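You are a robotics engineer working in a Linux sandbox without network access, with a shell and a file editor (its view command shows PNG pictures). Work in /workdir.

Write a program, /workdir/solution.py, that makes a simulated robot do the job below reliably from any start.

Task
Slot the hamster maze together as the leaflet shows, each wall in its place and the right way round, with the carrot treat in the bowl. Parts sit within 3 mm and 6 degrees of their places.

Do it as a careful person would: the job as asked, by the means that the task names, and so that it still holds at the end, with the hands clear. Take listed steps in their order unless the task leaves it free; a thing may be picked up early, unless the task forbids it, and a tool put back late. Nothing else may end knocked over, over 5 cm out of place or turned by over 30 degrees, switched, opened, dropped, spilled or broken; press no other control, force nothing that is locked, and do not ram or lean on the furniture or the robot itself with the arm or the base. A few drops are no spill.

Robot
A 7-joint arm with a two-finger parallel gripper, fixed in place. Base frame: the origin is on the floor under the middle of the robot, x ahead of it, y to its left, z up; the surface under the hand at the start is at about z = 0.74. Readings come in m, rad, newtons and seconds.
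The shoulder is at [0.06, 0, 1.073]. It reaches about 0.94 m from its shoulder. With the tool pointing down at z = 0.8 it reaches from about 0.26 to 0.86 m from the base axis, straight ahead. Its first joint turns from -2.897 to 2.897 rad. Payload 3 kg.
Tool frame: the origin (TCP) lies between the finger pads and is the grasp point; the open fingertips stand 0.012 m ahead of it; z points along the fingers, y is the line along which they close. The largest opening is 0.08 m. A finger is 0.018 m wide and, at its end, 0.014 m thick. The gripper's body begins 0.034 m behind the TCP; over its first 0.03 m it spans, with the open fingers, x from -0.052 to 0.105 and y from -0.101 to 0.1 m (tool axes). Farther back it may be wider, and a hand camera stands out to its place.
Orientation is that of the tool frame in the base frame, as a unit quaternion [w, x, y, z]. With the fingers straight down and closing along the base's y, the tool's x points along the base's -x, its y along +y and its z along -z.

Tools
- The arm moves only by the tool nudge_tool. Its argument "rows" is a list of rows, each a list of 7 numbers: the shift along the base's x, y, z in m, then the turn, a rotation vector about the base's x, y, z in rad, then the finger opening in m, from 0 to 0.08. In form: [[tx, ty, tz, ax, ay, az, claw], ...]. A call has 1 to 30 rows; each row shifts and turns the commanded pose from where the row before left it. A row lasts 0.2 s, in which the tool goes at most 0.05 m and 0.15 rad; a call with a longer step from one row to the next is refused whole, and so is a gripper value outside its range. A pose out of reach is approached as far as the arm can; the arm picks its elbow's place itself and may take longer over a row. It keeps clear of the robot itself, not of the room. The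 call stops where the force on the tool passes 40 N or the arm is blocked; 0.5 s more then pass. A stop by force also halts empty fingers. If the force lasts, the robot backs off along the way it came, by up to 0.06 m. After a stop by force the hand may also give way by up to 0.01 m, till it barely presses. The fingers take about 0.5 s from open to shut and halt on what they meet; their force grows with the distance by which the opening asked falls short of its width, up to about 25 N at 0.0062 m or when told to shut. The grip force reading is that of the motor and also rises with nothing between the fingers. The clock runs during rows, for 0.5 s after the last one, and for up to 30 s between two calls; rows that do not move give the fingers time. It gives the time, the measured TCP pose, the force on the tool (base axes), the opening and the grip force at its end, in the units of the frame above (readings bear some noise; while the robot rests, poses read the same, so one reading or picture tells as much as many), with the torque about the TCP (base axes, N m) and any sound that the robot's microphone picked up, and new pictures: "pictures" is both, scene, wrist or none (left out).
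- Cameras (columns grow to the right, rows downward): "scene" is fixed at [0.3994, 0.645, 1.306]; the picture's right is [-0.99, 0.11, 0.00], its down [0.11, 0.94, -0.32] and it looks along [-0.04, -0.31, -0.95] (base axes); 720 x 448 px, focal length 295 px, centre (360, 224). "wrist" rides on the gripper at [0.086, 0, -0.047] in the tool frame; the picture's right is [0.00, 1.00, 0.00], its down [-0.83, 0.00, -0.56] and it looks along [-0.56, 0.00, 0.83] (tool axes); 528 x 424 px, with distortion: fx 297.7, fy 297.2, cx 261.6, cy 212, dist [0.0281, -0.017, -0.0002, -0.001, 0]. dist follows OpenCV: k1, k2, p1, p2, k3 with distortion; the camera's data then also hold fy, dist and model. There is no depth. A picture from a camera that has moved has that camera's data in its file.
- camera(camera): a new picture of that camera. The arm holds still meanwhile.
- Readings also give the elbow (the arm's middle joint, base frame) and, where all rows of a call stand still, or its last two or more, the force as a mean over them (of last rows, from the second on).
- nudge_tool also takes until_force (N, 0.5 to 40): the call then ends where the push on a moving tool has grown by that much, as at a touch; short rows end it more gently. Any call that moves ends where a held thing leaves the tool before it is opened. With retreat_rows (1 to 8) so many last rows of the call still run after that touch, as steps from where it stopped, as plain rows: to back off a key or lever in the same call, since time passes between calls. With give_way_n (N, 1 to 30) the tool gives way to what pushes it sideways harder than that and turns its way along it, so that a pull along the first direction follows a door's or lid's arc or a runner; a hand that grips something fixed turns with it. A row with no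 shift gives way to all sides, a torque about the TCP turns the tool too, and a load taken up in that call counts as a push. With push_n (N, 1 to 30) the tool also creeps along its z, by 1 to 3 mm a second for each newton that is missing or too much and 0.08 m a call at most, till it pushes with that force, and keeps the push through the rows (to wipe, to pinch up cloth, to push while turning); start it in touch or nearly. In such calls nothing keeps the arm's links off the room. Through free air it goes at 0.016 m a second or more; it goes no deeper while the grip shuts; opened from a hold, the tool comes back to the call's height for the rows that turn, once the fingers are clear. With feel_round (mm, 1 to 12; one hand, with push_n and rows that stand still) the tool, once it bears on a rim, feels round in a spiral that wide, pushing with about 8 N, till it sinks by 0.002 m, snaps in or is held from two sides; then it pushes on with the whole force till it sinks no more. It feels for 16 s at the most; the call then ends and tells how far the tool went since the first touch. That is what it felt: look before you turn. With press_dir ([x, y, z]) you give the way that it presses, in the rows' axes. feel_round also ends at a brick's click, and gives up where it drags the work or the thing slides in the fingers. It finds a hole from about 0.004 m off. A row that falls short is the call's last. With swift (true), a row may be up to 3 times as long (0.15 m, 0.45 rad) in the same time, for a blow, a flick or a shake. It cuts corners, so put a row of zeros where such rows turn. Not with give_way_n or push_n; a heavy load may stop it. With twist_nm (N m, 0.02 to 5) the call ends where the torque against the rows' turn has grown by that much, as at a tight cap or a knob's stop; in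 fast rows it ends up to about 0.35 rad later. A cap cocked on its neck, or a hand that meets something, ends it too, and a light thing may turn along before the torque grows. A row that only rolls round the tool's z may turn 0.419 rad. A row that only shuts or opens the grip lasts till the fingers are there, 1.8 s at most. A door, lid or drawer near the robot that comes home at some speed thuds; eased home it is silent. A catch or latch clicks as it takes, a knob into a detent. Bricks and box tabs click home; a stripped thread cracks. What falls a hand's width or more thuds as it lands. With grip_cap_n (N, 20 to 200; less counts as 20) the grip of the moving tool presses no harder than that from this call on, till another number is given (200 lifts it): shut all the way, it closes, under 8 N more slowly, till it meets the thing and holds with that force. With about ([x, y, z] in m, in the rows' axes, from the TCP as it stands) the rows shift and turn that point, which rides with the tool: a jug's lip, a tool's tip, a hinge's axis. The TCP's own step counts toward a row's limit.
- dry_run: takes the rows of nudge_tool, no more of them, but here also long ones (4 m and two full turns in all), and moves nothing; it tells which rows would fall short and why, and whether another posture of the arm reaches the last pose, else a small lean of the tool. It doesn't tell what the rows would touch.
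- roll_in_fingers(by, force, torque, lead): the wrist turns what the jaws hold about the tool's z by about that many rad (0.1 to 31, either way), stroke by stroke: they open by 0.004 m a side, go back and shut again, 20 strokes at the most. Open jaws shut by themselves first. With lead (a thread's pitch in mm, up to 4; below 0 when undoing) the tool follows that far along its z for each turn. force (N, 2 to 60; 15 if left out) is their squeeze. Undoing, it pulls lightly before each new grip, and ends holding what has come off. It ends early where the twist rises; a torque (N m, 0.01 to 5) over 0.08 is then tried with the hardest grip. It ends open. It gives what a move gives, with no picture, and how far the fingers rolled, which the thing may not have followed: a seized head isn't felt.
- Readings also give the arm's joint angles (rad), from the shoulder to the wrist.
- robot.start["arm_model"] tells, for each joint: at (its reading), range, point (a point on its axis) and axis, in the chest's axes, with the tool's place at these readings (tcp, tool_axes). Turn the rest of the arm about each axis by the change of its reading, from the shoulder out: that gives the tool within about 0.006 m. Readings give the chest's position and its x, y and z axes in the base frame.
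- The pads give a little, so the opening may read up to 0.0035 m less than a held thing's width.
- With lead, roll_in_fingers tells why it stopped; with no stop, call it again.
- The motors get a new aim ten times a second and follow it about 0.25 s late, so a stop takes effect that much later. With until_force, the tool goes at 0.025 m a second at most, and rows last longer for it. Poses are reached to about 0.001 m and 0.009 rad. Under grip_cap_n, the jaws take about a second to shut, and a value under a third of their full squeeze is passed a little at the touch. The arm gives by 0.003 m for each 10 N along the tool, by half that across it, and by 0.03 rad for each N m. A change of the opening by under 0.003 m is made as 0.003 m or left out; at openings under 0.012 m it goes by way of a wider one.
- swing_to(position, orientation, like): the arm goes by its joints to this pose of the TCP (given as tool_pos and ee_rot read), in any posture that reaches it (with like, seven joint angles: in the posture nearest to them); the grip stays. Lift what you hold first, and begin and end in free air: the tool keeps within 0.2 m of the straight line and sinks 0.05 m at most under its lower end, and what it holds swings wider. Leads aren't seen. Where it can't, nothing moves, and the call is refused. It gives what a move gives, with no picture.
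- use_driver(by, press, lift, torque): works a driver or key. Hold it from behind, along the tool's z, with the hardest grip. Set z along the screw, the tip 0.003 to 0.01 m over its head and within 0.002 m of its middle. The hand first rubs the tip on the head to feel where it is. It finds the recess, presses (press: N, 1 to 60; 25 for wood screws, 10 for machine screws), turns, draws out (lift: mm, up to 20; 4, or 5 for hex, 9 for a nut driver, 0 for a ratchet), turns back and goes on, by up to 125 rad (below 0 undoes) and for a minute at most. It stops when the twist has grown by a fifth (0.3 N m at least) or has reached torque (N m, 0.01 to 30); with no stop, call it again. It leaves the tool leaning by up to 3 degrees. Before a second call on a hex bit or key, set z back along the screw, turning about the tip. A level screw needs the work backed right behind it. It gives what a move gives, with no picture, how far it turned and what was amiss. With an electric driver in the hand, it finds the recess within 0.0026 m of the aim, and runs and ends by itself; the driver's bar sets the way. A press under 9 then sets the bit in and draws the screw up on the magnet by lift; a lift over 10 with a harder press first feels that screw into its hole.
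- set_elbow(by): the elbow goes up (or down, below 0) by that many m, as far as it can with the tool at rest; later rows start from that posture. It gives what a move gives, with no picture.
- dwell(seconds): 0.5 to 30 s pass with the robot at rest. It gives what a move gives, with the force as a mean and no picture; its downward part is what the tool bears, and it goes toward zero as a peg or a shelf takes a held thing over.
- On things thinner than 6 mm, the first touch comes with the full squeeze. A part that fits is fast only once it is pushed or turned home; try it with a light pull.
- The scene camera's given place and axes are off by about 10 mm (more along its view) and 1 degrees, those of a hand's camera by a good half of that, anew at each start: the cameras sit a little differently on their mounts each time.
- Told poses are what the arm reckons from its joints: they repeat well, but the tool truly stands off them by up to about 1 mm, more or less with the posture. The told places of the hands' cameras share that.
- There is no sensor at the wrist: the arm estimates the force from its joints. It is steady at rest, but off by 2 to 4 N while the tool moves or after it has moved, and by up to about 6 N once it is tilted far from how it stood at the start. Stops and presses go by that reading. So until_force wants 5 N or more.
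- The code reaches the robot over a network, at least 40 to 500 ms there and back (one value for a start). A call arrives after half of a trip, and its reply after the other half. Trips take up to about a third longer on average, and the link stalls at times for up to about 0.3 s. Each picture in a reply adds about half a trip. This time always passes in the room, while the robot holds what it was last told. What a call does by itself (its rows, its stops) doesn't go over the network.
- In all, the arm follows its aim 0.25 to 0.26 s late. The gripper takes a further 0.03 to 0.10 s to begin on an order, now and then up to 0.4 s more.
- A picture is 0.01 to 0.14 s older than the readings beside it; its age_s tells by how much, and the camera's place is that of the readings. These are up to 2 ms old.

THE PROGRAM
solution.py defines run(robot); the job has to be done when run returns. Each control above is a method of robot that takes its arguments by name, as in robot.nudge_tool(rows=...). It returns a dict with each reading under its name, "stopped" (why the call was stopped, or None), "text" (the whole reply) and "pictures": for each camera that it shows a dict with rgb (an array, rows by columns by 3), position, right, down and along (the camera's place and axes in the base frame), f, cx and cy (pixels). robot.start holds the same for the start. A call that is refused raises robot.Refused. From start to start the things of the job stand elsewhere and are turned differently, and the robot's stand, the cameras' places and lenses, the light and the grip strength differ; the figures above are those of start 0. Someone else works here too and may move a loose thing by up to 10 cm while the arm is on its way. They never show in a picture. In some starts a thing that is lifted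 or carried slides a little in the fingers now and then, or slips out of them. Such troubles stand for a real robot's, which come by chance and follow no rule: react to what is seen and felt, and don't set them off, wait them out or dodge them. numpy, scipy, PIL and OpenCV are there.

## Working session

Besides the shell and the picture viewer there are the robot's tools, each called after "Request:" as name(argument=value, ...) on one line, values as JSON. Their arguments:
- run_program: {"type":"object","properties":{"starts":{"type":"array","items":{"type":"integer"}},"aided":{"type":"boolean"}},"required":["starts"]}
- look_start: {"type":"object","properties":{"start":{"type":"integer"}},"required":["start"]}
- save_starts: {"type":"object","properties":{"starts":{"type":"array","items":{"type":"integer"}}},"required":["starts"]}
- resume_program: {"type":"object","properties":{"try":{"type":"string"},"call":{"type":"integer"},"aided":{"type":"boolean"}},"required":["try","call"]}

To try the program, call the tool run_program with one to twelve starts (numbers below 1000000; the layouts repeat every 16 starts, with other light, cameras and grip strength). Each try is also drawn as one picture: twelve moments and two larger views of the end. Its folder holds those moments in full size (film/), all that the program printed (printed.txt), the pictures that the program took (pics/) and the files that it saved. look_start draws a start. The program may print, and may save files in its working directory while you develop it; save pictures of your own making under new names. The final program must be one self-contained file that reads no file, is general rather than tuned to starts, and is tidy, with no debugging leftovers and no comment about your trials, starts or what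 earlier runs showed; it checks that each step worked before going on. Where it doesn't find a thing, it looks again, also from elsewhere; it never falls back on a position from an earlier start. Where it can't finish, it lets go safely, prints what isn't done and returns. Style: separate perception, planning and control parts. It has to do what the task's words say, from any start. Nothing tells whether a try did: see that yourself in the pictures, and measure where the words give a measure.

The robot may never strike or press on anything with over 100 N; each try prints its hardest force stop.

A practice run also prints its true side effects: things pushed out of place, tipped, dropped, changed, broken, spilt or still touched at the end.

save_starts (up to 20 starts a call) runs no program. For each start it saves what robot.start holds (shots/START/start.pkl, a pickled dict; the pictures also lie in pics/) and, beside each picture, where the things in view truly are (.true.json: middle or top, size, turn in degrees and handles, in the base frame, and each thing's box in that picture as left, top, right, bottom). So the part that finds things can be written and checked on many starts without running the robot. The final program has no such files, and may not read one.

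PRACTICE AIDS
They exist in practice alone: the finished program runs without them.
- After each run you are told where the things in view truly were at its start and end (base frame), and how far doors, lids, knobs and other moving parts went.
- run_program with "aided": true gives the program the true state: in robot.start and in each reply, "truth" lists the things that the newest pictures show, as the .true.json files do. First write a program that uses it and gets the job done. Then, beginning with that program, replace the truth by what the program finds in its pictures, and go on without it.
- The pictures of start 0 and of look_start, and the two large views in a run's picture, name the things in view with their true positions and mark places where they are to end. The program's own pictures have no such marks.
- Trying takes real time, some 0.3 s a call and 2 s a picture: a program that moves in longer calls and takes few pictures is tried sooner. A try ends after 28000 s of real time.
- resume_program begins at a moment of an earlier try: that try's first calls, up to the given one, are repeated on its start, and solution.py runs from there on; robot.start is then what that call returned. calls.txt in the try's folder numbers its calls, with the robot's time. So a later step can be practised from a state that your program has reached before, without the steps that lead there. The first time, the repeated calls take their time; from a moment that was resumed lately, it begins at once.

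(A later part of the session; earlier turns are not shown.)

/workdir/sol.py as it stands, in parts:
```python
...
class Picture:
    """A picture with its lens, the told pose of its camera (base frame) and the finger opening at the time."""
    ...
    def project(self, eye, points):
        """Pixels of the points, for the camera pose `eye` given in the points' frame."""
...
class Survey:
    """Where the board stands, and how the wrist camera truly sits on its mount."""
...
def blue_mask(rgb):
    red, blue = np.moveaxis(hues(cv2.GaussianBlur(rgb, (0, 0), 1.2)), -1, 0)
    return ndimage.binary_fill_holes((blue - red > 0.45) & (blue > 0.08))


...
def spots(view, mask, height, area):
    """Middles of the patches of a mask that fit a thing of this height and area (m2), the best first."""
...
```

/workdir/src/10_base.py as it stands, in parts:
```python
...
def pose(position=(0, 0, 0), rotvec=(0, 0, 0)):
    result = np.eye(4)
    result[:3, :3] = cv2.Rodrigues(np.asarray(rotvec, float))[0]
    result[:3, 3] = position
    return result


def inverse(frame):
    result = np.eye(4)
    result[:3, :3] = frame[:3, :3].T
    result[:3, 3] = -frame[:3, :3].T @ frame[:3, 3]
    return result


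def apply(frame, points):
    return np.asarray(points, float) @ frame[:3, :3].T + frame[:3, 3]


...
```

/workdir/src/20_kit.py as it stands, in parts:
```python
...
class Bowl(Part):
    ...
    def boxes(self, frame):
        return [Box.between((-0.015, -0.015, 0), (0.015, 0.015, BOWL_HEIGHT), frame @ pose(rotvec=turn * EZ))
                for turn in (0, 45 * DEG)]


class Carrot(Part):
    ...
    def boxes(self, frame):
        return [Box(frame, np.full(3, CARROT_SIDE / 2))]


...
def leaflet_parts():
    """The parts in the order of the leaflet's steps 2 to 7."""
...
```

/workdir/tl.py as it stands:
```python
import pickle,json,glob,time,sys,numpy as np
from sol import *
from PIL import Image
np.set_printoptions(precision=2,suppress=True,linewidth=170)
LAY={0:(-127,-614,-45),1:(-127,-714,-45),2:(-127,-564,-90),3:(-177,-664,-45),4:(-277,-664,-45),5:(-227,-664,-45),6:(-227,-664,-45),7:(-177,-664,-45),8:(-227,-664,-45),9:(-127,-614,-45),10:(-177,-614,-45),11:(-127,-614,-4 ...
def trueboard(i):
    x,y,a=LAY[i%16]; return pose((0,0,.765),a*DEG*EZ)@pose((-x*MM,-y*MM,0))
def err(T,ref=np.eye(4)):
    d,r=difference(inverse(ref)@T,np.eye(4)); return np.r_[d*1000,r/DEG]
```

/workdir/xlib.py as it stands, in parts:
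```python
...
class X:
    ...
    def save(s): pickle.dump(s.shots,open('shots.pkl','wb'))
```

```bash
cd /workdir && head -c 27000 runs/009_start0/printed.txt | cut -c1-190
```

```text
   #1 nudge t4 at[ -0.1 -30.1 224.2] off[-0.1  0.3 -0.2] [-0.   0.1  0.2] F[-1.8 -0.9  0.9] gap 79.9 q3 -0.25 
   #3 nudge t6 at[109.9   9.4 189. ] off[-0.1  0.4 -0.6] [ 0.1 -0.1 -0.1] F[-2.6 -1.3  1.9] gap 79.9 q3 -0.32 
   #5 nudge t10 at[-110.     9.   189.4] off[-0.  -0.  -0.2] [ 0.1 -0.1 -0.1] F[ 0.1 -1.1 -0.7] gap 79.9 q3 -0.22 
   #7 nudge t14 at[ 13.5 -19.4 148.1] off[0.3 0.6 0.1] [ 0.  -0.1 -0.2] F[-0.6 -0.6  0.6] gap 79.9 q3 -0.05 
   #9 nudge t19 at[ -8.9 -29.6 147.5] off[ 0.4 -0.3 -0.5] [-0.1  0.2  0.2] F[ 1.1 -1.1  0.6] gap 79.9 q3 -0.33 
board [523.7 344.4 765.7] [ -0.    0.1 -45. ] quality 0.77 mount [-2.1 -1.  -0.4] [-0.8  0.2 -0.6]
   #11 nudge t22 at[226.   -0.4 146.5] off[ 0.2 -0.4 -0.7] [ 0.1  0.1 -0.2] F[-1.4 -1.6  2.2] gap 79.9 q3 -0.51 
rack [('white', [185.0, 15.8], 90), ('red', [320.0, 15.8], 90), ('brown', [365.0, 15.8], 90), ('brown', [230.0, 15.8], 90), ('pink', [275.0, 15.7], 90), ('red', [-360.0, -109.0], 0), ('green
   #13 nudge t28 at[-302.8   -4.4  186.1] off[ 0.2 -0.2 -1.1] [-0.2  0.1  0. ] F[ 0.8 -1.   0.8] gap 79.9 q3 -0.09 
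rack [('blue', [-303.0, -39.0], 0), ('brown', [-302.8, 61.0], 0), ('green', [-302.9, 11.0], 0), ('yellow', [-302.9, 111.0], 0), ('red', [-360.0, -109.0], 0), ('green', [-300.0, -109.0], 0)]
== bowl (call 14)
   #15 nudge t31 at[-219.7 -160.5  208. ] off[ 0.3 -0.1 -0.4] [-0.  -0.2 -0. ] F[-1.1  0.5  0.5] gap 79.9 q3 -0.09 
   #17 nudge t34 at[   0.5 -110.5  208. ] off[ 0.5 -0.2 -0.4] [-0.  -0.1  0. ] F[-0.3 -1.7 -1. ] gap 79.9 q3 -0.30 
   #19 nudge t37 at[-181.7 -119.5  116.4] off[-0.1  0.6 -0.8] [-0.1  0.1 -0.2] F[ 1.8 -1.2  1.2] gap 79.9 q3 -0.19 
 take c[-172.1 -172.1   -2.4] tilt 0 hold [ 0.   0.  26.5] lean -0 TRUE c[-171.3 -172.    -4.1] yaw 216 tilt 0 z[-16.  11.]
   #21 nudge t45 at[-172.  -171.5   45. ] off[ 0.1  0.6 -0.7] [-0.1 -0.3 -0.3] F[0.6 1.8 2.2] gap 50.0 q3 -0.08 
   #23 nudge t47 at[-172.2 -171.3   10. ] off[-0.1  0.8 -0.7] [-0.1 -0.3 -0.3] F[ 0.2 -0.4  2.8] gap 50.0 q3 -0.08 
   #24 nudge t48 at[-172.2 -171.3   10. ] off[-0.1  0.8 -0.7] [-0.1 -0.3 -0.3] F[ 0.1 -0.4  2.7] gap 32.9 q3 -0.08 
  pic12 measure 0.62 slid [0. 0. 0.] [0. 0. 0.]
   #27 nudge t50 at[-172.1 -171.4   25.4] off[ 0.   0.6 -0.3] [-0.1 -0.3 -0.2] F[-0.2  1.3 -1.9] gap 32.9 q3 -0.09 
   #28 nudge t53 at[ 88.6 -47.6  50.1] off[-0.   0.3 -0.6] [ 0.1 -0.3  0. ] F[ 0.4 -2.   1.8] gap 32.9 q3 -0.24 
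  pic13 measure 0.48 slid [ 0.3 -0.  -0.1] [0.  0.1 0. ]
  sight c[ 89.5 -49.   37.7] r[-0.1 -0.3  0. ] TRUE c[ 88.8 -47.5  36.4] yaw 202 tilt 0 z[23. 50.]
   #30 nudge t55 at[ 88.9 -47.3  29.9] off[-0.3  0.6 -0.6] [ 0.3 -0.3  0. ] F[ 0.2 -2.6  2.3] gap 32.9 q3 -0.24 
  pic14 measure 0.65 slid [-0.3 -0.   0.1] [-0.  -0.4 -0. ]
  sight c[ 89.6 -48.2  17.5] r[0.5 0.4 0. ] TRUE c[ 88.9 -47.5  16.4] yaw 202 tilt 0 z[ 3. 30.]
   #32 nudge t56 at[ 89.6 -48.   29.8] off[ 0.1  0.6 -0.7] [-0.2 -0.1  0. ] F[0.4 0.8 1.1] gap 32.9 q3 -0.25 
  pic15 measure 0.63 slid [-0.3  0.   0. ] [-0.  -0.4 -0. ]
  sight c[ 90.3 -49.1  17.5] r[-0.3  0.2  0. ] TRUE c[ 90.3 -48.9  16.4] yaw 202 tilt 1 z[ 3. 31.]
   #34 nudge t58 at[ 89.5 -48.1  29.8] off[ 0.4  0.4 -0.7] [-0.1 -0.2  0.1] F[-0.   0.4  2.2] gap 32.9 q3 -0.26 
   #35 nudge t59 at[ 89.5 -48.1  28.9] off[ 0.4  0.4 -0.8] [-0.1 -0.2  0.1] F[ 0.2 -0.5  2.8] gap 32.9 q3 -0.26 
   #36 nudge t61 at[ 89.3 -47.8  14.8] off[0.1 0.7 4.1] [-0.1 -0.2  0.1] F[-1.1 -0.9  2.8] gap 32.9 q3 -0.24 stopped in row 10: the force on the tool changed by as much 
  pic16 measure 0.65 slid [ 0.1  0.  -0.1] [-0.  -0.1 -0. ]
  sight c[ 90.4 -49.1   2.5] r[-0.3 -0.5  0. ] TRUE c[ 89.6 -48.2   1.4] yaw 202 tilt 1 z[-12.  15.]
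   #38 nudge t63 at[ 89.3 -47.8  14.7] off[ 0.1  0.7 -0.1] [-0.1 -0.2  0.1] F[-0.6 -0.8  1.2] gap 41.9 q3 -0.24 
   #39 nudge t64 at[ 89.4 -48.1  45.2] off[0.2 0.4 0.4] [-0.1 -0.2  0.1] F[ 1.6 -0.9 -0.5] gap 41.9 q3 -0.26 
== carrot (call 39)
   #40 nudge t67 at[ 169.9 -160.2  207.8] off[-0.1  0.2 -0.7] [ 0. -0. -0.] F[-1.3  0.1  1.5] gap 41.9 q3 -0.54 
   #42 nudge t70 at[120.1 -92.1 110.9] off[ 0.2  0.2 -0.4] [-0.   0.  -0.1] F[-2.  -1.4  0.4] gap 41.9 q3 -0.47 
 take c[ 120.3 -144.    -6.4] tilt 13 hold [ 0.   0.  12.5] lean -0 TRUE c[ 120.  -143.6   -9.7] yaw -86 tilt 0 z[-16.  -1.]
   #44 nudge t72 at[ 117.6 -142.4   40.6] off[-0.3  0.2 -0.2] [-0.1  0.   0.1] F[0.9 0.2 0.8] gap 31.0 q3 -0.50 
   #46 nudge t75 at[ 117.5 -142.     5.7] off[-0.4  0.6 -0.1] [-0.   0.1 -0. ] F[-0.9  0.1  2.2] gap 31.0 q3 -0.44 
   #47 nudge t76 at[ 117.4 -142.2    6.2] off[-0.5  0.4  0.4] [-0.   0.1  0.1] F[-0.3 -1.6  3.6] gap 14.2 q3 -0.44 
  pic21 measure 0.37 slid [0. 0. 0.] [0. 0. 0.]
   #50 nudge t77 at[ 117.5 -142.2   20.4] off[-0.4  0.4 -0.4] [-0.2  0.1  0.1] F[-0.7 -1.  -1.9] gap 14.2 q3 -0.46 
   #51 nudge t80 at[ 90.1 -48.5  62. ] off[ 0.1  0.3 -0.5] [-0.  -0.3 -0.1] F[1.1 1.3 1. ] gap 14.2 q3 -0.29 
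  pic22 measure 0.47 slid [-2.1  0.6  1.4] [-0.   6.3 -0. ]
  sight c[ 89.1 -46.5  46. ] r[-6.4 -0.2 -0.1] TRUE c[ 89.5 -48.3  46.4] yaw -90 tilt 10 z[38. 57.]
   #53 nudge t81 at[ 91.2 -53.1  43.4] off[0.2 0.1 0.2] [-0.4 -0.2 -0.3] F[-1.1  2.   2.6] gap 14.2 q3 -0.19 
  pic23 measure 0.57 slid [-0.1  1.   0.3] [-0.1 10.2 -0. ]
  sight c[ 89.6 -51.4  28.5] r[-4.2  0.2 -0.1] TRUE c[ 90.3 -51.8  28.4] yaw -91 tilt 16 z[19. 39.]
   #55 nudge t83 at[ 91.3 -50.9  41.1] off[-0.1  0.9 -0.4] [-0.1 -0.2  0. ] F[-0.3 -0.3  0.9] gap 14.2 q3 -0.09 
  pic24 measure 0.62 slid [ 1.1  1.  -0.9] [-0.1 13.7 -0. ]
  sight c[ 89.6 -49.6  27.4] r[-3.2  0.   0.3] TRUE c[ 90.3 -48.9  26.4] yaw -90 tilt 20 z[17. 37.]
   #57 nudge t84 at[ 91.9 -50.9  40.9] off[ 0.2  1.  -0.1] [ 0.1 -0.3 -0. ] F[0.7 0.4 1.2] gap 14.2 q3 0.00 
   #58 nudge t86 at[ 91.7 -51.3  29.8] off[-0.   0.7 -0.8] [ 0.1 -0.1 -0.1] F[-0.7 -0.1  4.9] gap 14.2 q3 0.03 
   #59 nudge t87 at[ 91.7 -51.3  29.9] off[-0.   0.7 -0.7] [ 0.1 -0.1 -0. ] F[-0.6 -0.2  5. ] gap 23.2 q3 0.02 
   #60 nudge t88 at[ 91.9 -51.4  60.3] off[ 0.1  0.6 -0.3] [ 0.1 -0.1 -0. ] F[ 0.4  0.  -0.1] gap 23.2 q3 -0.04 
== blue long wall (call 60)
 take c[-303.  -39.   25.] tilt 0 hold [40.  0. 73.] lean -0 TRUE c[-302.9  -39.1   23.9] yaw 0 tilt 0 z[-16.  66.]
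   #61 nudge t92 at[-263.   -38.2   90.7] off[-0.   0.8 -1.3] [ 0.1 -0.3 -0.2] F[-1.9 -1.1  2.6] gap 23.2 q3 0.15 
   #63 nudge t95 at[-262.6  -37.8   56.6] off[ 0.4  1.2 -0.4] [ 0.2 -0.3 -0.2] F[-0.1  0.6  3.8] gap 23.2 q3 0.14 
   #64 nudge t96 at[-262.6  -38.3   55.9] off[ 0.4  0.7 -1.1] [-0.1 -0.3 -0. ] F[-0.3 -1.6  1.5] gap 4.0 q3 0.14 
  pic27 measure 1.00 slid [0. 0. 0.] [0. 0. 0.]
   #67 nudge t98 at[-263.   -37.4   70.9] off[-0.   1.6 -1.1] [ 0.2 -0.  -0. ] F[ 0.3 -1.6  0.4] gap 4.0 q3 0.12 
   #68 nudge t102 at[40.7 41.8 96.1] off[ 0.5  0.8 -1. ] [ 0.3 -0.  -0.4] F[1.6 1.8 0.8] gap 4.0 q3 -0.02 
  pic28 measure 0.97 slid [-0.1  0.  -0.2] [ 0.  -0.1  0. ]
  sight c[ 0.1 42.  64.9] r[ 0.3  0.  -0.4] TRUE c[ 0.4 42.2 64.4] yaw 0 tilt 0 z[ 24. 106.]
   #70 nudge t104 at[40.2 41.9 76.6] off[ 0.1  1.5 -0.6] [ 0.5  0.  -0.3] F[-0.7  0.6  3.3] gap 4.0 q3 -0.02 
  pic29 measure 0.97 slid [0.2 0.  0.1] [0.  0.1 0. ]
  sight c[ 0.1 41.8 45.3] r[ 0.3 -0.2  0.1] TRUE c[ 0.4 42.2 45.4] yaw 0 tilt 0 z[ 5. 87.]
   #72 nudge t106 at[40.6 40.3 75.4] off[ 0.5  0.7 -1.4] [ 0.  -0.2 -0.2] F[1.1 1.9 2. ] gap 4.0 q3 -0.02 
  pic30 measure 0.97 slid [0.5 0.  0.1] [0.  0.2 0. ]
  sight c[ 0.2 40.1 44. ] r[-0.4 -0.2  0.1] TRUE c[-0.3 40.1 43.4] yaw 0 tilt 0 z[ 3. 85.]
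   #74 nudge t107 at[40.7 41.8 76.3] off[ 0.8  1.6 -1.3] [ 0.1 -0.1 -0.1] F[-1.3 -0.1  1.5] gap 4.0 q3 -0.01 
   #75 nudge t108 at[40.5 41.7 75.2] off[ 0.5  1.6 -0.9] [ 0.1 -0.1 -0.1] F[-0.1 -0.9  0.4] gap 4.0 q3 -0.01 
   #76 nudge t111 at[40.2 41.2 60.3] off[0.3 1.  3.2] [ 0.1 -0.1 -0.2] F[0.9 0.6 1.9] gap 4.0 q3 -0.04 stopped in row 10: the force on the tool changed by as much 
  pic31 measure 0.98 slid [0.7 0.  0.3] [0.  0.4 0. ]
  sight c[-0.1 41.  29. ] r[-0.1 -0.1  0.1] TRUE c[-0.3 41.6 28.4] yaw 0 tilt 0 z[-12.  71.]
   #78 nudge t112 at[40.2 41.2 60.3] off[0.3 1.  0. ] [ 0.1 -0.1 -0.2] F[0.9 1.1 1.5] gap 12.1 q3 -0.04 
   #79 nudge t114 at[40.7 41.3 91. ] off[0.7 1.2 0.7] [ 0.1 -0.1 -0.2] F[-0.8  0.3 -0.4] gap 12.1 q3 -0.04 
== brown long wall (call 79)
 take c[-302.8   61.    25. ] tilt 0 hold [ 0.  0. 73.] lean -0 TRUE c[-302.9   61.3   24. ] yaw 0 tilt 0 z[-16.  66.]
   #80 nudge t117 at[-302.4   62.7   91.1] off[ 0.4  1.7 -0.9] [-0.1 -0.  -0. ] F[ 0.8 -0.8  0.8] gap 23.9 q3 0.07 
   #82 nudge t120 at[-302.1   62.6   57.2] off[0.7 1.6 0.2] [-0.1 -0.  -0. ] F[-1.   0.7  3.2] gap 23.9 q3 0.07 
   #83 nudge t120 at[-302.3   62.2   57.1] off[0.5 1.2 0.1] [-0.4 -0.  -0. ] F[-0.4 -2.5  2.6] gap 4.0 q3 0.07 
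  pic34 measure 1.00 slid [0. 0. 0.] [0. 0. 0.]
   #86 nudge t122 at[-302.3   63.1   71.6] off[ 0.6  2.1 -0.4] [ 0.  0. -0.] F[1.7 0.6 0.7] gap 4.0 q3 0.07 
   #87 nudge t126 at[  0.3 102.2  97.7] off[ 0.2  1.2 -0.4] [ 0.3 -0.3 -0.3] F[ 0.6 -0.   2.4] gap 4.0 q3 -0.02 
  pic35 measure 0.98 slid [0. 0. 0.] [0. 0. 0.]
  sight c[ -0.3 102.5  65.2] r[ 0.2 -0.2 -0.3] TRUE c[ -0.3 102.3  64.4] yaw 0 tilt 0 z[ 24. 107.]
   #89 nudge t128 at[  0.8 101.3  77.2] off[ 0.3  1.7 -0.7] [ 0.1 -0.1 -0.1] F[0.8 0.6 2.8] gap 4.0 q3 -0.02 
  pic36 measure 0.98 slid [0. 0. 0.] [0. 0. 0.]
  sight c[  0.1 101.1  44.9] r[-0.1  0.1  0.2] TRUE c[ -0.3 100.9  44.4] yaw 0 tilt 0 z[ 4. 86.]
   #91 nudge t130 at[  0.8 101.3  77.3] off[ 0.5  1.9 -0.7] [0.  0.  0.1] F[0.8 0.6 3. ] gap 4.0 q3 -0.02 
  pic37 measure 0.98 slid [0. 0. 0.] [0. 0. 0.]
  sight c[  0.  101.2  44.9] r[-0.1  0.1  0.2] TRUE c[ -0.3 100.9  44.4] yaw 0 tilt 0 z[ 4. 86.]
   #93 nudge t131 at[  0.4 101.   77.6] off[ 0.2  1.8 -0.5] [ 0.2 -0.2 -0.2] F[ 0.4 -0.6  0.9] gap 4.0 q3 -0.02 
   #94 nudge t132 at[  0.3 101.   76.5] off[ 0.1  1.8 -0.6] [ 0.2 -0.2 -0.2] F[-0.  -0.   0.7] gap 4.0 q3 -0.02 
   #95 nudge t135 at[  0.3 101.   61.3] off[0.1 1.8 3.2] [ 0.2 -0.2 -0.1] F[ 1.1 -0.7  3.8] gap 4.0 q3 -0.04 stopped in row 11: the force on the tool changed by as much 
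  pic38 measure 0.98 slid [ 0.1  0.  -0. ] [0. 0. 0.]
  sight c[  0.  100.9  29. ] r[ 0.2 -0.1 -0.1] TRUE c[ -0.3 101.   28.4] yaw 0 tilt 0 z[-12.  70.]
   #97 nudge t136 at[  0.2 101.   61.3] off[-0.   1.8 -0. ] [ 0.2 -0.2 -0.1] F[ 0.6 -0.4  4.2] gap 12.1 q3 -0.04 
   #98 nudge t138 at[  0.2 100.9  90.8] off[-0.   1.7 -0.5] [ 0.2 -0.2 -0.1] F[-0.1  0.  -0.1] gap 12.1 q3 -0.03 
== green long wall (call 98)
 take c[-302.9   11.    25. ] tilt 0 hold [ 0.  0. 73.] lean -0 TRUE c[-302.2   11.1   23.9] yaw 0 tilt 0 z[-16.  66.]
   #99 nudge t141 at[-303.4   12.6   91.6] off[-0.5  1.6 -0.4] [ 0.1 -0.2 -0.1] F[-1.2 -0.5 -0.4] gap 23.9 q3 0.06 
   #101 nudge t144 at[-302.9   12.8   57.4] off[-0.1  1.8  0.4] [ 0.3 -0.2 -0.1] F[-2.7  0.4  3.9] gap 23.9 q3 0.04 
   #102 nudge t145 at[-302.7   11.9   57.3] off[0.1 0.9 0.3] [-0.1 -0.2 -0. ] F[-1.3 -3.   2.2] gap 4.0 q3 0.04 
  pic41 measure 1.00 slid [0. 0. 0.] [0. 0. 0.]
   #105 nudge t146 at[-303.1   13.1   72.2] off[-0.2  2.1  0.2] [ 0.2 -0.1 -0.2] F[-0.3 -0.   0.8] gap 4.0 q3 0.04 
   #106 nudge t151 at[  0.  -77.3  98.4] off[ 0.5  1.7 -0.1] [ 0.1 -0.2 -0.1] F[-1.1 -1.4  1.3] gap 4.0 q3 -0.16 
  pic42 measure 0.97 slid [0.1 0.  0.1] [0.  0.1 0. ]
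  sight c[  0.2 -77.5  65.9] r[-0.  -0.2 -0.1] TRUE c[ -0.3 -77.3  65.2] yaw 0 tilt 0 z[ 25. 107.]
   #108 nudge t153 at[ -0.3 -78.9  77.7] off[0.2 1.6 0.1] [ 0.  -0.4 -0.2] F[-0.2 -2.1  2.6] gap 4.0 q3 -0.15 
  pic43 measure 0.97 slid [0.1 0.  0.1] [0.  0.1 0. ]
  sight c[  0.  -78.9  45.2] r[-0.  -0.2 -0.1] TRUE c[ -0.3 -78.7  44.2] yaw 0 tilt 0 z[ 4. 86.]
   #110 nudge t154 at[ -0.3 -78.9  77.7] off[0.1 1.7 0.3] [ 0.  -0.1 -0.2] F[-2.   0.8  0.4] gap 4.0 q3 -0.14 
  pic44 measure 0.97 slid [0.1 0.  0.1] [0.  0.1 0. ]
  sight c[ -0.4 -78.9  45.2] r[0.  0.2 0. ] TRUE c[ -0.3 -78.7  44.2] yaw 0 tilt 0 z[ 3. 87.]
   #112 nudge t156 at[ -0.3 -78.9  77.7] off[-0.2  1.9  0.5] [ 0.   0.1 -0.2] F[-2.   0.8  0.5] gap 4.0 q3 -0.14 
   #113 nudge t157 at[ -0.3 -78.9  77.7] off[-0.2  1.8  0.1] [ 0.   0.1 -0.2] F[-1.9  0.9  0.5] gap 4.0 q3 -0.14 
   #114 nudge t159 at[ -0.5 -78.8  71.3] off[-0.4  1.9 12.7] [ 0.   0.1 -0.2] F[-0.9 -0.5  2.9] gap 4.0 q3 -0.13 stopped in row 6: the force on the tool changed by as much a
  pic45 measure 0.97 slid [-0.   0.   0.1] [0. 0. 0.]
  sight c[ -0.4 -78.9  38.8] r[0.  0.4 0. ] TRUE c[ -0.3 -78.7  38.2] yaw 0 tilt 1 z[-3. 81.]
   #116 nudge t160 at[ -0.4 -79.1  79.5] off[-0.3  1.6 -0.1] [ 0.   0.1 -0.2] F[-1.   0.7  0.3] gap 4.0 q3 -0.14 
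  pic46 measure 0.97 slid [-0.   0.   0.1] [0. 0. 0.]
  sight c[ -0.4 -78.9  47. ] r[0.  0.3 0. ] TRUE c[ -0.3 -78.7  46.2] yaw 0 tilt 0 z[ 5. 89.]
   #118 nudge t162 at[ -0.3 -78.9  77.7] off[-0.4  1.8  0.1] [ 0.  -0.1 -0.3] F[-0.2  1.3 -0.1] gap 4.0 q3 -0.14 
  pic47 measure 0.96 slid [-0.1  0.   0. ] [ 0.  -0.1  0. ]
  sight c[  0.3 -78.9  45.4] r[-0.  -0.  -0.1] TRUE c[ -0.3 -78.7  44.2] yaw 0 tilt 0 z[ 4. 86.]
   #120 nudge t163 at[ -0.2 -78.9  77.7] off[0.  2.  0.5] [-0.  -0.1 -0.4] F[-0.1  1.4 -0.1] gap 4.0 q3 -0.14 
   #121 nudge t164 at[ -0.3 -78.9  77.7] off[-0.1  1.9  0.2] [-0.  -0.1 -0.4] F[-0.2  1.3  0.1] gap 4.0 q3 -0.14 
   #122 nudge t166 at[ -0.2 -78.7  71.1] off[ 0.   2.2 12.6] [-0.1 -0.  -0.4] F[ 1.6 -0.4  2.5] gap 4.0 q3 -0.14 stopped in row 6: the force on the tool changed by as much a
  pic48 measure 0.97 slid [-0.3  0.   0. ] [ 0.  -0.2  0. ]
  sight c[  0.1 -78.9  38.8] r[-0.1  0.1 -0.1] TRUE c[ -0.3 -78.7  38.2] yaw 0 tilt 0 z[-3. 80.]
   #124 nudge t167 at[ -0.2 -78.9  79.6] off[0.  2.  0.1] [-0.  -0.1 -0.4] F[-0.9 -0.1  1.2] gap 4.0 q3 -0.14 
  pic49 measure 0.97 slid [-0.1  0.   0.1] [ 0.  -0.1  0. ]
  sight c[  0.1 -78.9  47.1] r[-0.  -0.  -0.1] TRUE c[ -0.3 -78.7  46.2] yaw 0 tilt 0 z[ 6. 88.]
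   #126 nudge t169 at[ -0.1 -78.8  78. ] off[0.1 1.4 0.6] [-0.  -0.2 -0.5] F[-0.4 -1.7  1.9] gap 4.0 q3 -0.14 
  pic50 measure 0.98 slid [0.2 0.  0.1] [0.  0.1 0. ]
  sight c[  0.2 -78.9  45.5] r[-0.  -0.2 -0.1] TRUE c[ -0.3 -78.7  44.2] yaw 0 tilt 0 z[ 4. 87.]
   #128 nudge t170 at[ -0.9 -78.   77.1] off[-0.5  1.5  0.2] [-0.1 -0.4  0. ] F[-1.3 -1.9  1.9] gap 4.0 q3 -0.14 
   #129 nudge t171 at[ -1.  -77.9  77.8] off[-0.6  1.6  0.2] [-0.1 -0.4  0. ] F[-0.6 -0.4  1.5] gap 4.0 q3 -0.14 
   #130 nudge t173 at[ -1.  -77.8  73.6] off[-0.6  1.7 15. ] [-0.1 -0.4  0. ] F[-1.6  0.1  0.7] gap 4.0 q3 -0.13 stopped in row 5: the force on the tool changed by as much a
  pic51 measure 0.97 slid [0.4 0.  0.1] [0.  0.2 0. ]
  sight c[ -0.4 -77.7  41. ] r[-0.  -0.3  0.4] TRUE c[ -1.  -78.   40.2] yaw 0 tilt 0 z[ 0. 82.]
   #132 nudge t174 at[ -0.9 -77.4  78.8] off[-0.5  2.1 -0.8] [-0.1 -0.4  0. ] F[-0.8  0.6  0.8] gap 4.0 q3 -0.13 
  pic52 measure 0.96 slid [-0.1  0.   0. ] [ 0.  -0.1  0. ]
  sight c[ -0.9 -77.7  46.5] r[-0.  -0.   0.4] TRUE c[ -1.  -78.   45.2] yaw 0 tilt 0 z[ 5. 87.]
   #134 nudge t176 at[  0.3 -79.6  77.5] off[-0.2  2.  -0.6] [ 0.4 -0.1  0. ] F[-0.7 -0.6  0.8] gap 4.0 q3 -0.13 
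  pic53 measure 0.97 slid [0.4 0.  0.1] [0.  0.2 0. ]
  sight c[  0.8 -79.6  45.2] r[ 0.4 -0.  -0.1] TRUE c[  0.4 -79.4  44.2] yaw 0 tilt 0 z[ 3. 87.]
   #136 nudge t177 at[ -0.1 -80.1  77.6] off[ 0.2  1.6 -0.4] [-0.2  0.  -0.2] F[-0.1 -0.1  0.8] gap 4.0 q3 -0.13 
   #137 nudge t178 at[ -0.2 -80.   77.6] off[ 0.1  1.7 -0. ] [-0.1  0.1 -0.1] F[-0.  -0.   0.8] gap 4.0 q3 -0.13 
   #138 nudge t180 at[ -0.5 -79.8  73.6] off[-0.1  1.9 15. ] [-0.  -0.3 -0.2] F[ 0.4 -0.   3.8] gap 4.0 q3 -0.13 stopped in row 5: the force on the tool changed by as much a
  pic54 measure 0.97 slid [ 0.4  0.  -0. ] [0.  0.2 0. ]
  sight c[  0.2 -80.1  41.1] r[-0.3 -0.2 -0.1] TRUE c[ -0.3 -80.1  40.2] yaw 0 tilt 0 z[ 0. 82.]
   #140 nudge t181 at[ -0.9 -79.8  79.4] off[-0.6  1.8 -0.2] [-0.1 -0.3 -0.2] F[ 0.1 -0.   0.6] gap 4.0 q3 -0.13 
  pic55 measure 0.97 slid [ 0.4  0.  -0. ] [0.  0.2 0. ]
  sight c[ -0.2 -80.3  46.9] r[-0.3 -0.2 -0.1] TRUE c[ -0.3 -80.1  46.2] yaw 0 tilt 0 z[ 6. 88.]
   #142 nudge t183 at[  0.6 -78.8  77.3] off[-0.4  1.8 -0.4] [-0.  -0.1 -0.2] F[-1.  -0.7  1.8] gap 4.0 q3 -0.13 
  pic56 measure 0.97 slid [0.5 0.  0.1] [0.  0.3 0. ]
  sight c[  0.9 -78.9  44.8] r[ 0.   0.  -0.1] TRUE c[ -0.3 -78.7  44.2] yaw 0 tilt 0 z[ 3. 87.]
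   #144 nudge t184 at[  0.6 -78.8  77.3] off[-0.4  1.8 -0.3] [-0.  -0.1 -0.2] F[-1.1 -0.6  1.8] gap 4.0 q3 -0.13 
   #145 nudge t187 at[  0.6 -79.   61.7] off[-0.4  1.6  3.1] [-0.1 -0.4 -0.2] F[ 0.5 -1.6  2.9] gap 4.0 q3 -0.12 stopped in row 11: the force on the tool changed by as much 
  pic57 measure 0.97 slid [0.6 0.  0.1] [0.  0.4 0. ]
  sight c[  1.3 -79.   29. ] r[-0.  -0.3 -0.1] TRUE c[  1.2 -78.6  28.2] yaw 0 tilt 0 z[-12.  70.]
   #147 nudge t188 at[  0.7 -79.1  61.7] off[-0.3  1.5  0. ] [ 0.3 -0.1 -0.3] F[-0.1 -0.1  2.8] gap 12.1 q3 -0.11 
   #148 nudge t190 at[  0.8 -79.2  91.8] off[-0.2  1.5  0.1] [ 0.4 -0.2 -0.3] F[-1.   2.1 -0.2] gap 12.1 q3 -0.12 
== yellow long wall (call 148)
 take c[-302.9  111.    25. ] tilt 0 hold [ 0.  0. 73.] lean -0 TRUE c[-302.9  110.8   24.1] yaw 0 tilt 0 z[-16.  66.]
   #149 nudge t193 at[-302.9  112.8   92.2] off[-0.   1.8  0.2] [-0.1 -0.  -0.2] F[-0.1  1.6  0.5] gap 23.9 q3 -0.01 
   #151 nudge t196 at[-303.   112.3   56.9] off[-0.1  1.3 -0.1] [-0.1 -0.  -0.2] F[ 0.2 -0.2  1.9] gap 23.9 q3 -0.01 
   #152 nudge t197 at[-303.   111.8   56.9] off[-0.1  0.8 -0.1] [-0.2  0.  -0. ] F[-1.1 -1.7  2.1] gap 4.0 q3 -0.01 
  pic60 measure 1.00 slid [0. 0. 0.] [0. 0. 0.]
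   #155 nudge t198 at[-302.8  113.2   71.4] off[ 0.1  2.2 -0.6] [ 0.   0.  -0.2] F[ 0.6 -1.6  0.6] gap 4.0 q3 -0.01 
   #156 nudge t203 at[ -0.1 -16.9  98.1] off[0.2 2.1 0.1] [ 0.   0.  -0.2] F[ 0.3 -1.6  1.8] gap 4.0 q3 -0.13 
  pic61 measure 0.99 slid [0. 0. 0.] [0. 0. 0.]
  sight c[ -0.1 -16.7  66. ] r[-0.1  0.  -0.2] TRUE c[ -0.3 -16.5  65.3] yaw 0 tilt 0 z[ 25. 107.]
   #158 nudge t204 at[  0.  -18.7  77. ] off[ 0.4  2.7 -0. ] [-0.   0.  -0.3] F[-1.3 -0.1  2.6] gap 4.0 q3 -0.12 
  pic62 measure 0.99 slid [0. 0. 0.] [0. 0. 0.]
  sight c[  0.  -18.7  45.3] r[-0.1  0.  -0.2] TRUE c[  0.4 -18.6  44.3] yaw 0 tilt 0 z[ 4. 86.]
   #160 nudge t206 at[  0.3 -19.1  76.9] off[0.7 2.6 0.2] [-0.2  0.  -0. ] F[ 0.4 -0.1  2. ] gap 4.0 q3 -0.11 
  pic63 measure 0.99 slid [ 0.2  0.  -0. ] [0.  0.1 0. ]
  sight c[  0.6 -19.1  44.9] r[-0.1 -0.1  0.3] TRUE c[  0.4 -18.6  44.3] yaw 0 tilt 0 z[ 4. 86.]
   #162 nudge t207 at[ -0.3 -19.5  76.7] off[ 0.7  2.1 -0.2] [ 0.1 -0.4 -0.2] F[-0.7 -0.6  1.3] gap 4.0 q3 -0.12 
   #163 nudge t208 at[ -0.2 -19.6  76.7] off[ 0.7  2.  -0.3] [ 0.1 -0.4 -0.2] F[-0.7 -0.7  1.3] gap 4.0 q3 -0.12 
   #164 nudge t211 at[ -0.2 -19.4  61.4] off[0.7 2.3 3.4] [ 0.1 -0.4 -0. ] F[-1.1 -0.7  1.7] gap 4.0 q3 -0.11 stopped in row 11: the force on the tool changed by as much 
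  pic64 measure 0.99 slid [ 0.1  0.  -0. ] [0. 0. 0.]
  sight c[  0.3 -19.2  29.5] r[ 0.2 -0.3 -0.1] TRUE c[ -0.3 -19.3  29.3] yaw 0 tilt 0 z[-12.  71.]
   #166 nudge t212 at[ -0.2 -19.4  61.4] off[0.7 2.3 0. ] [ 0.1 -0.4 -0. ] F[-1.1 -0.9  1.9] gap 12.1 q3 -0.11 
   #167 nudge t214 at[ -0.3 -19.3  92.5] off[0.7 2.4 1.1] [ 0.2 -0.3 -0. ] F[ 0.4 -0.6 -0.6] gap 12.1 q3 -0.11 
== white cross wall (call 167)
 take c[185.   15.8  19. ] tilt 0 hold [ 0.  0. 61.] lean -0 TRUE c[185.   16.1  18.6] yaw 0 tilt 0 z[-16.  54.]
   #168 nudge t218 at[186.3  18.4  80.7] off[1.3 2.6 0.7] [-0.2 -0.1  0. ] F[-0.5  1.1  1.2] gap 23.9 q3 -0.39 
   #170 nudge t220 at[186.6  18.1  45.7] off[1.6 2.4 0.7] [-0.2 -0.1  0. ] F[-0.6  0.9  2.4] gap 23.9 q3 -0.38 
   #171 nudge t221 at[186.2  18.3  45.8] off[1.2 2.5 0.8] [-0.2  0.1 -0.1] F[-1.4  0.7  1.6] gap 4.0 q3 -0.38 
  pic67 measure 1.00 slid [0. 0. 0.] [0. 0. 0.]
   #174 nudge t223 at[186.1  17.6  60.5] off[1.1 1.9 0.5] [-0.3 -0.1  0. ] F[-1.9 -1.8 -1.6] gap 4.0 q3 -0.39 
   #175 nudge t226 at[  1.3  16.1 156.9] off[1.3 2.5 0.1] [-0.3  0.2 -0.1] F[ 0.8 -1.3 -0.1] gap 4.0 q3 -0.40 
  pic68 measure 1.00 slid [0. 0. 0.] [0. 0. 0.]
  sight c[  0.9  13.3 130.4] r[-0.3  0.1 -0.1] TRUE c[  1.   14.6 130.3] yaw 0 tilt 0 z[ 95. 166.]
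   #177 nudge t228 at[  0.4  13.5 136.4] off[1.3 2.3 0.9] [-0.3 -0.2 -0.2] F[ 1.1 -0.9  2.2] gap 4.0 q3 -0.39 
  pic69 measure 1.00 slid [0. 0. 0.] [0. 0. 0.]
  sight c[  0.2  11.  109.5] r[-0.  -0.2 -0.1] TRUE c[  0.3  11.1 109.3] yaw 0 tilt 0 z[ 75. 145.]
   #179 nudge t230 at[  0.4  13.4 135. ] off[ 1.4  2.2 -0. ] [-0.3 -0.4 -0.2] F[-0.2 -2.3  2.7] gap 4.0 q3 -0.39 
  pic70 measure 1.00 slid [0. 0. 0.] [0. 0. 0.]
  sight c[  0.2  11.  108.4] r[-0.  -0.2 -0.1] TRUE c[  0.3  11.1 108.3] yaw 0 tilt 0 z[ 74. 144.]
   #181 nudge t231 at[  0.6  13.6 136.3] off[1.7 2.3 0.7] [-0.1  0.1 -0.3] F[-0.1 -1.3  1.2] gap 4.0 q3 -0.38 
   #182 nudge t235 at[ 0.  14.  70.5] off[1.1 2.8 0.7] [-0.1  0.1 -0.3] F[-0.1  0.9  1.8] gap 4.0 q3 -0.35 
   #183 nudge t237 at[ 0.8 13.4 61.6] off[1.8 2.2 2.8] [-0.1  0.1 -0.3] F[-0.4 -0.7  3.3] gap 4.0 q3 -0.34 stopped in row 8: the force on the tool changed by as much a
  pic71 measure 1.00 slid [ 0.1  0.  -0. ] [0.  0.1 0. ]
  sight c[ 0.2 11.  34.5] r[-0.   0.5 -0.1] TRUE c[ 0.4 11.1 34.3] yaw 0 tilt 1 z[ 0. 70.]
   #185 nudge t238 at[ 0.7 13.5 61.6] off[ 1.8  2.3 -0. ] [-0.1  0.1 -0.3] F[-0.4 -0.7  3.1] gap 12.1 q3 -0.34 
   #186 nudge t240 at[ 0.8 13.5 91.7] off[1.9 2.3 0.1] [-0.1  0.1 -0.3] F[-0.2 -1.5 -0.2] gap 12.1 q3 -0.36 
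== red cross wall (call 186)
 take c[320.   15.8  19. ] tilt 0 hold [ 0.  0. 61.] lean -0 TRUE c[320.8  16.1  18.8] yaw 0 tilt 0 z[-16.  54.]
   #187 nudge t243 at[321.3  18.1  80.5] off[1.3 2.3 0.5] [ 0.1  0.2 -0.4] F[-0.4  1.2 -0.2] gap 23.9 q3 -0.37 
   #189 nudge t246 at[321.9  18.3  45.5] off[1.9 2.5 0.5] [ 0.1  0.2 -0.5] F[-1.3  1.   2.1] gap 23.9 q3 -0.35 
   #190 nudge t247 at[321.   18.5  45.7] off[1.  2.7 0.7] [-0.1  0.5 -0.1] F[-3.8  0.1  1.4] gap 4.0 q3 -0.35 
  pic74 measure 1.00 slid [0. 0. 0.] [0. 0. 0.]
   #193 nudge t248 at[322.1  18.3  60.7] off[2.1 2.5 0.7] [ 0.1  0.2 -0.5] F[-1.3 -0.   0.6] gap 4.0 q3 -0.35 
   #194 nudge t253 at[-58.2  15.6 156.1] off[ 1.8  1.7 -0.3] [ 0.1  0.2 -0.5] F[ 1.1 -0.6  0.8] gap 4.0 q3 -0.34 
  pic75 measure 0.99 slid [-0.4  0.  -0.1] [ 0.  -0.4  0. ]
  sight c[-58.7  13.3 129.6] r[ 0.4  0.2 -0.5] TRUE c[-58.4  13.1 129.3] yaw 0 tilt 0 z[ 95. 166.]
   #196 nudge t255 at[-59.4  14.  135.8] off[ 2.   2.2 -0. ] [ 0.1  0.1 -0.4] F[0.2 1.1 1.4] gap 4.0 q3 -0.33 
  pic76 measure 0.99 slid [-0.2  0.  -0.1] [ 0.  -0.3  0. ]
  sight c[-59.7  11.1 109.5] r[-0.1 -0.1  0. ] TRUE c[-59.8  11.8 109.3] yaw 0 tilt 0 z[ 75. 145.]
   #198 nudge t256 at[-59.5  14.2 134.8] off[ 2.3  2.6 -0.5] [ 0.1 -0.  -0.4] F[-0.6  0.1  3.3] gap 4.0 q3 -0.33 
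  pic77 measure 0.99 slid [-0.5  0.  -0.1] [ 0.  -0.5  0. ]
  sight c[-59.9  11.4 108.3] r[ 0.1 -0.1  0.1] TRUE c[-59.8  11.8 108.3] yaw 0 tilt 0 z[ 74. 144.]
   #200 nudge t258 at[-60.2  13.5 136. ] off[ 1.6  2.2 -0. ] [ 0.2 -0.1 -0.3] F[ 0.8 -1.2  3. ] gap 4.0 q3 -0.33 
   #201 nudge t261 at[-59.2  13.7  68.3] off[ 2.6  2.4 -1. ] [ 0.2 -0.1 -0.3] F[-0.8  1.9  2. ] gap 4.0 q3 -0.30 
   #202 nudge t264 at[-59.7  13.8  60.7] off[2.1 2.5 2.4] [ 0.2 -0.1 -0.3] F[-0.7  0.3  4.2] gap 4.0 q3 -0.29 stopped in row 7: the force on the tool changed by as much a
  pic78 measure 0.99 slid [ 0.1  0.  -0.1] [ 0.  -0.2  0. ]
  sight c[-60.3  10.9  34.3] r[-0.2 -0.1  0.1] TRUE c[-60.4  11.1  34.3] yaw 0 tilt 0 z[ 0. 70.]
   #204 nudge t265 at[-59.6  13.9  60.7] off[2.1 2.6 0. ] [-0.1  0.3 -0.3] F[0.7 0.1 1.8] gap 12.1 q3 -0.29 
   #205 nudge t266 at[-59.7  13.8  90.6] off[ 2.1  2.5 -0.1] [-0.1  0.3 -0.3] F[-1.3 -1.6  1.5] gap 12.1 q3 -0.30 
== brown cross wall (call 205)
 take c[365.   15.8  19. ] tilt 0 hold [ 0.  0. 61.] lean -0 TRUE c[364.6  16.1  18.8] yaw 0 tilt 0 z[-16.  54.]
   #206 nudge t270 at[366.7  18.   79. ] off[ 1.7  2.2 -1. ] [-0.3 -0.2 -0.3] F[-0.  -0.4  1.8] gap 23.9 q3 -0.33 
   #208 nudge t273 at[366.6  18.9  44.6] off[ 1.6  3.1 -0.4] [-0.3 -0.2 -0.3] F[-0.7  0.3  2. ] gap 23.9 q3 -0.31 
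   #209 nudge t274 at[366.1  19.   44.6] off[ 1.1  3.2 -0.4] [-0.4  0.1 -0.1] F[-0.8 -0.4  1.3] gap 4.0 q3 -0.31 
  pic81 measure 1.00 slid [0. 0. 0.] [0. 0. 0.]
   #212 nudge t276 at[366.5  18.4  59.2] off[ 1.5  2.6 -0.8] [-0.3 -0.1 -0.3] F[-1.7  0.4 -0. ] gap 4.0 q3 -0.34 
   #213 nudge t280 at[-118.3   16.4  155.8] off[1.7 2.2 0.2] [-0.2  0.1 -0.4] F[1.3 0.1 1.2] gap 4.0 q3 -0.28 
  pic82 measure 1.00 slid [ 0.1  0.  -0. ] [0.  0.1 0. ]
  sight c[-118.8   13.1  130. ] r[-0.4  0.2 -0.4] TRUE c[-118.5   13.8  130.2] yaw 0 tilt 0 z[ 95. 166.]
   #215 nudge t282 at[-119.3   14.2  135. ] off[2.  2.3 0.4] [ 0.1  0.2 -0.2] F[ 0.1 -0.3  2.8] gap 4.0 q3 -0.27 
  pic83 measure 1.00 slid [ 0.1  0.  -0. ] [0.  0.1 0. ]
  sight c[-119.8   11.2  109.4] r[0.3 0.1 0.1] TRUE c[-119.9   11.   109.2] yaw 0 tilt 0 z[ 74. 146.]
   #217 nudge t284 at[-119.3   14.1  134.1] off[ 2.1  2.2 -0.1] [-0.1 -0.  -0.2] F[-1.6  0.6  2.9] gap 4.0 q3 -0.27 
  pic84 measure 1.00 slid [ 0.1  0.  -0. ] [0.  0.1 0. ]
  sight c[-119.5   11.   108.5] r[-0.1 -0.2  0.1] TRUE c[-119.9   11.   108.2] yaw 0 tilt 0 z[ 74. 144.]
   #219 nudge t285 at[-120.3   13.5  135. ] off[1.6 1.6 0.4] [-0.2 -0.3 -0.1] F[-1.3 -0.6  3.2] gap 4.0 q3 -0.27 
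   #220 nudge t289 at[-120.3   14.3   68.1] off[ 1.5  2.4 -0.5] [-0.  -0.1 -0.4] F[-1.  -0.4  2.8] gap 4.0 q3 -0.22 
   #221 nudge t291 at[-120.2   14.1   60. ] off[1.7 2.3 2.4] [-0.  -0.1 -0.4] F[-1.1 -0.2  2.4] gap 4.0 q3 -0.22 stopped in row 8: the force on the tool changed by as much a
  pic85 measure 1.00 slid [ 0.2  0.  -0. ] [0.  0.2 0. ]
  sight c[-120.9   11.    34.4] r[-0.  -0.  -0.2] TRUE c[-120.5   11.8   34.2] yaw 0 tilt 0 z[ 0. 70.]
   #223 nudge t293 at[-120.2   14.1   60. ] off[ 1.6  2.2 -0. ] [-0.  -0.1 -0.4] F[-0.9  0.6  2.2] gap 12.1 q3 -0.22 
   #224 nudge t294 at[-120.8   13.9   89.6] off[ 1.   2.  -0.4] [-0.  -0.1 -0.4] F[-0.8  0.1  0.1] gap 12.1 q3 -0.23 
== brown cross wall (call 224)
 take c[230.   15.8  19. ] tilt 0 hold [ 0.  0. 61.] lean -0 TRUE c[230.3  16.1  18.6] yaw 0 tilt 0 z[-16.  54.]
   #225 nudge t298 at[230.9  18.   79.9] off[ 0.9  2.3 -0.1] [-0.2 -0.1 -0.2] F[-0.1 -0.9  3.2] gap 23.9 q3 -0.29 
   #227 nudge t300 at[230.9  18.4  45.1] off[0.9 2.6 0.1] [-0.2 -0.1 -0.2] F[ 0.4 -0.6  3.2] gap 23.9 q3 -0.27 
   #228 nudge t301 at[230.8  18.4  45.2] off[0.8 2.6 0.2] [-0.1  0.  -0.1] F[-0.4 -0.7  4.4] gap 4.0 q3 -0.27 
  pic88 measure 1.00 slid [0. 0. 0.] [0. 0. 0.]
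   #231 nudge t303 at[231.7  18.3  60. ] off[ 1.7  2.5 -0. ] [-0.2 -0.1 -0.2] F[ 0.4  0.8 -0.7] gap 4.0 q3 -0.27 
   #232 nudge t305 at[124.1  16.  155.4] off[ 4.1  2.3 -0.7] [ 0.1 -0.1 -0.2] F[0.8 0.5 0. ] gap 0.0 q3 -0.31 stopped in row 8: the held thing left the tool; the commande heard: thud
the arm was stopped on its way (stopped in row 8: the held thing left the tool; the commanded pose is now the measured one)
calls 232 pics 89 real 393
```

View /workdir/runs/009_start0/film.png

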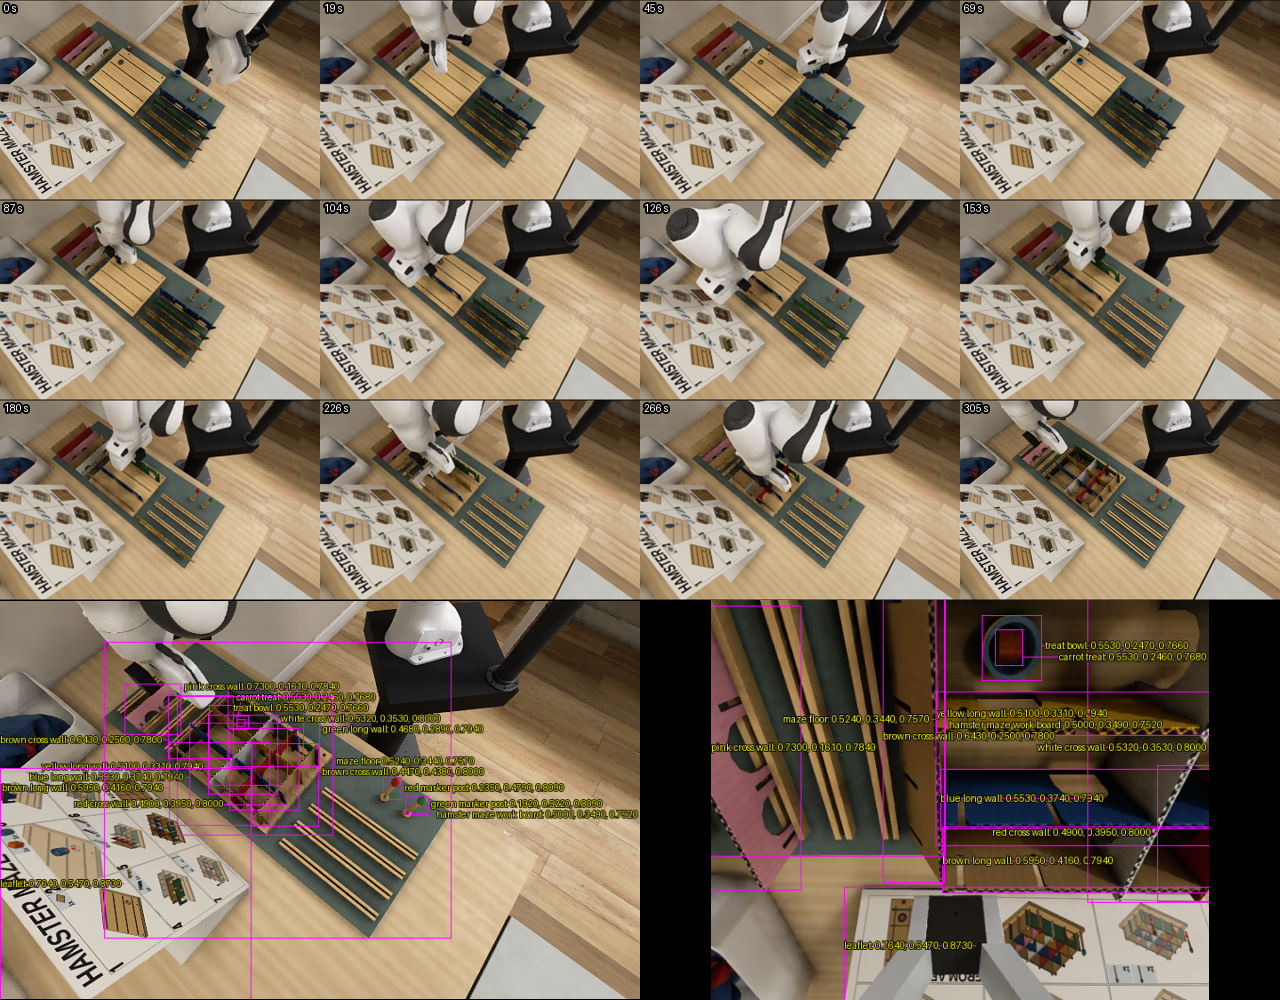

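```bash
cd /workdir
cat >> tl.py <<'E'
class Run:
    def __init__(s,name):
        s.dir=glob.glob(f'/workdir/runs/{name}*')[0]; d=pickle.load(open(s.dir+'/log.pkl','rb')); s.log=d['log']
        s.sv=Survey.__new__(Survey); s.sv.__dict__.update(d['survey']); s.start=int(s.dir.split('start')[-1].split('_')[0])
    def pic(s,k):
        e=s.log[k]; p=dict(list(e['pictures'].values())[0]); p['rgb']=cv2.imdecode(p['rgb'],1); return Picture(p,e['gap'])
    def parts(s,k):
        P=leaflet_parts()
        for p,(n,f) in zip(P,s.log[k]['frames']): p.frame=f
        return P
    def view(s,k,but=None):
        P=s.parts(k); return s.sv.view(s.pic(k),[b for i,p in enumerate(P) if p.frame is not None and i!=but for b in p.boxes(p.frame)])
    def truth(s,k,name):
        return [dict(t,c=apply(inverse(s.sv.board),t['centre'])*1000) for t in s.log[k]['truth'] or [] if name in t['name']]
def sheet(ims,out='v/a.png',cols=3,scale=1):
    ims=[cv2.resize(np.clip(i,0,255).astype(np.uint8),None,fx=scale,fy=scale,interpolation=cv2.INTER_CUBIC if scale>1 else cv2.INTER_AREA) for i in ims]
    h=max(i.shape[0] for i in ims); w=max(i.shape[1] for i in ims); M=np.zeros((h*(-(-len(ims)//cols)),w*min(cols,len(ims)),3),np.uint8)
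    for k,i in enumerate(ims): M[k//cols*h:k//cols*h+i.shape[0],k%cols*w:k%cols*w+i.shape[1]]=i if i.ndim==3 else i[...,None]
    Image.fromarray(M).save(out)
def dots(view,pts,im=None,col=(255,0,255),scale=1):
    im=cv2.resize(view.picture.rgb,None,fx=scale,fy=scale,interpolation=cv2.INTER_CUBIC) if im is None else im
    for x,y in (view.picture.project(view.eye,pts)+.5)*scale-.5:
        if 0<=x<im.shape[1]-1 and 0<=y<im.shape[0]-1: im[int(round(y)),int(round(x))]=col
    return im
E
python - <<'E'
from tl import *
R=Run('009')
ims=[]
for k in (7,8,9):
    v=R.view(k,0); m=blue_mask(v.picture.rgb); print(k,spots(v,m,.027,.001))
    ims+=[v.picture.rgb, m*255.]
sheet(ims[0:2]+[R.pic(k).rgb for k in (17,18,19,21)])
E
```

```text
7 []
8 [array([-0.18, -0.17, -0.  ])]
9 [array([-0.17, -0.17, -0.  ])]
```

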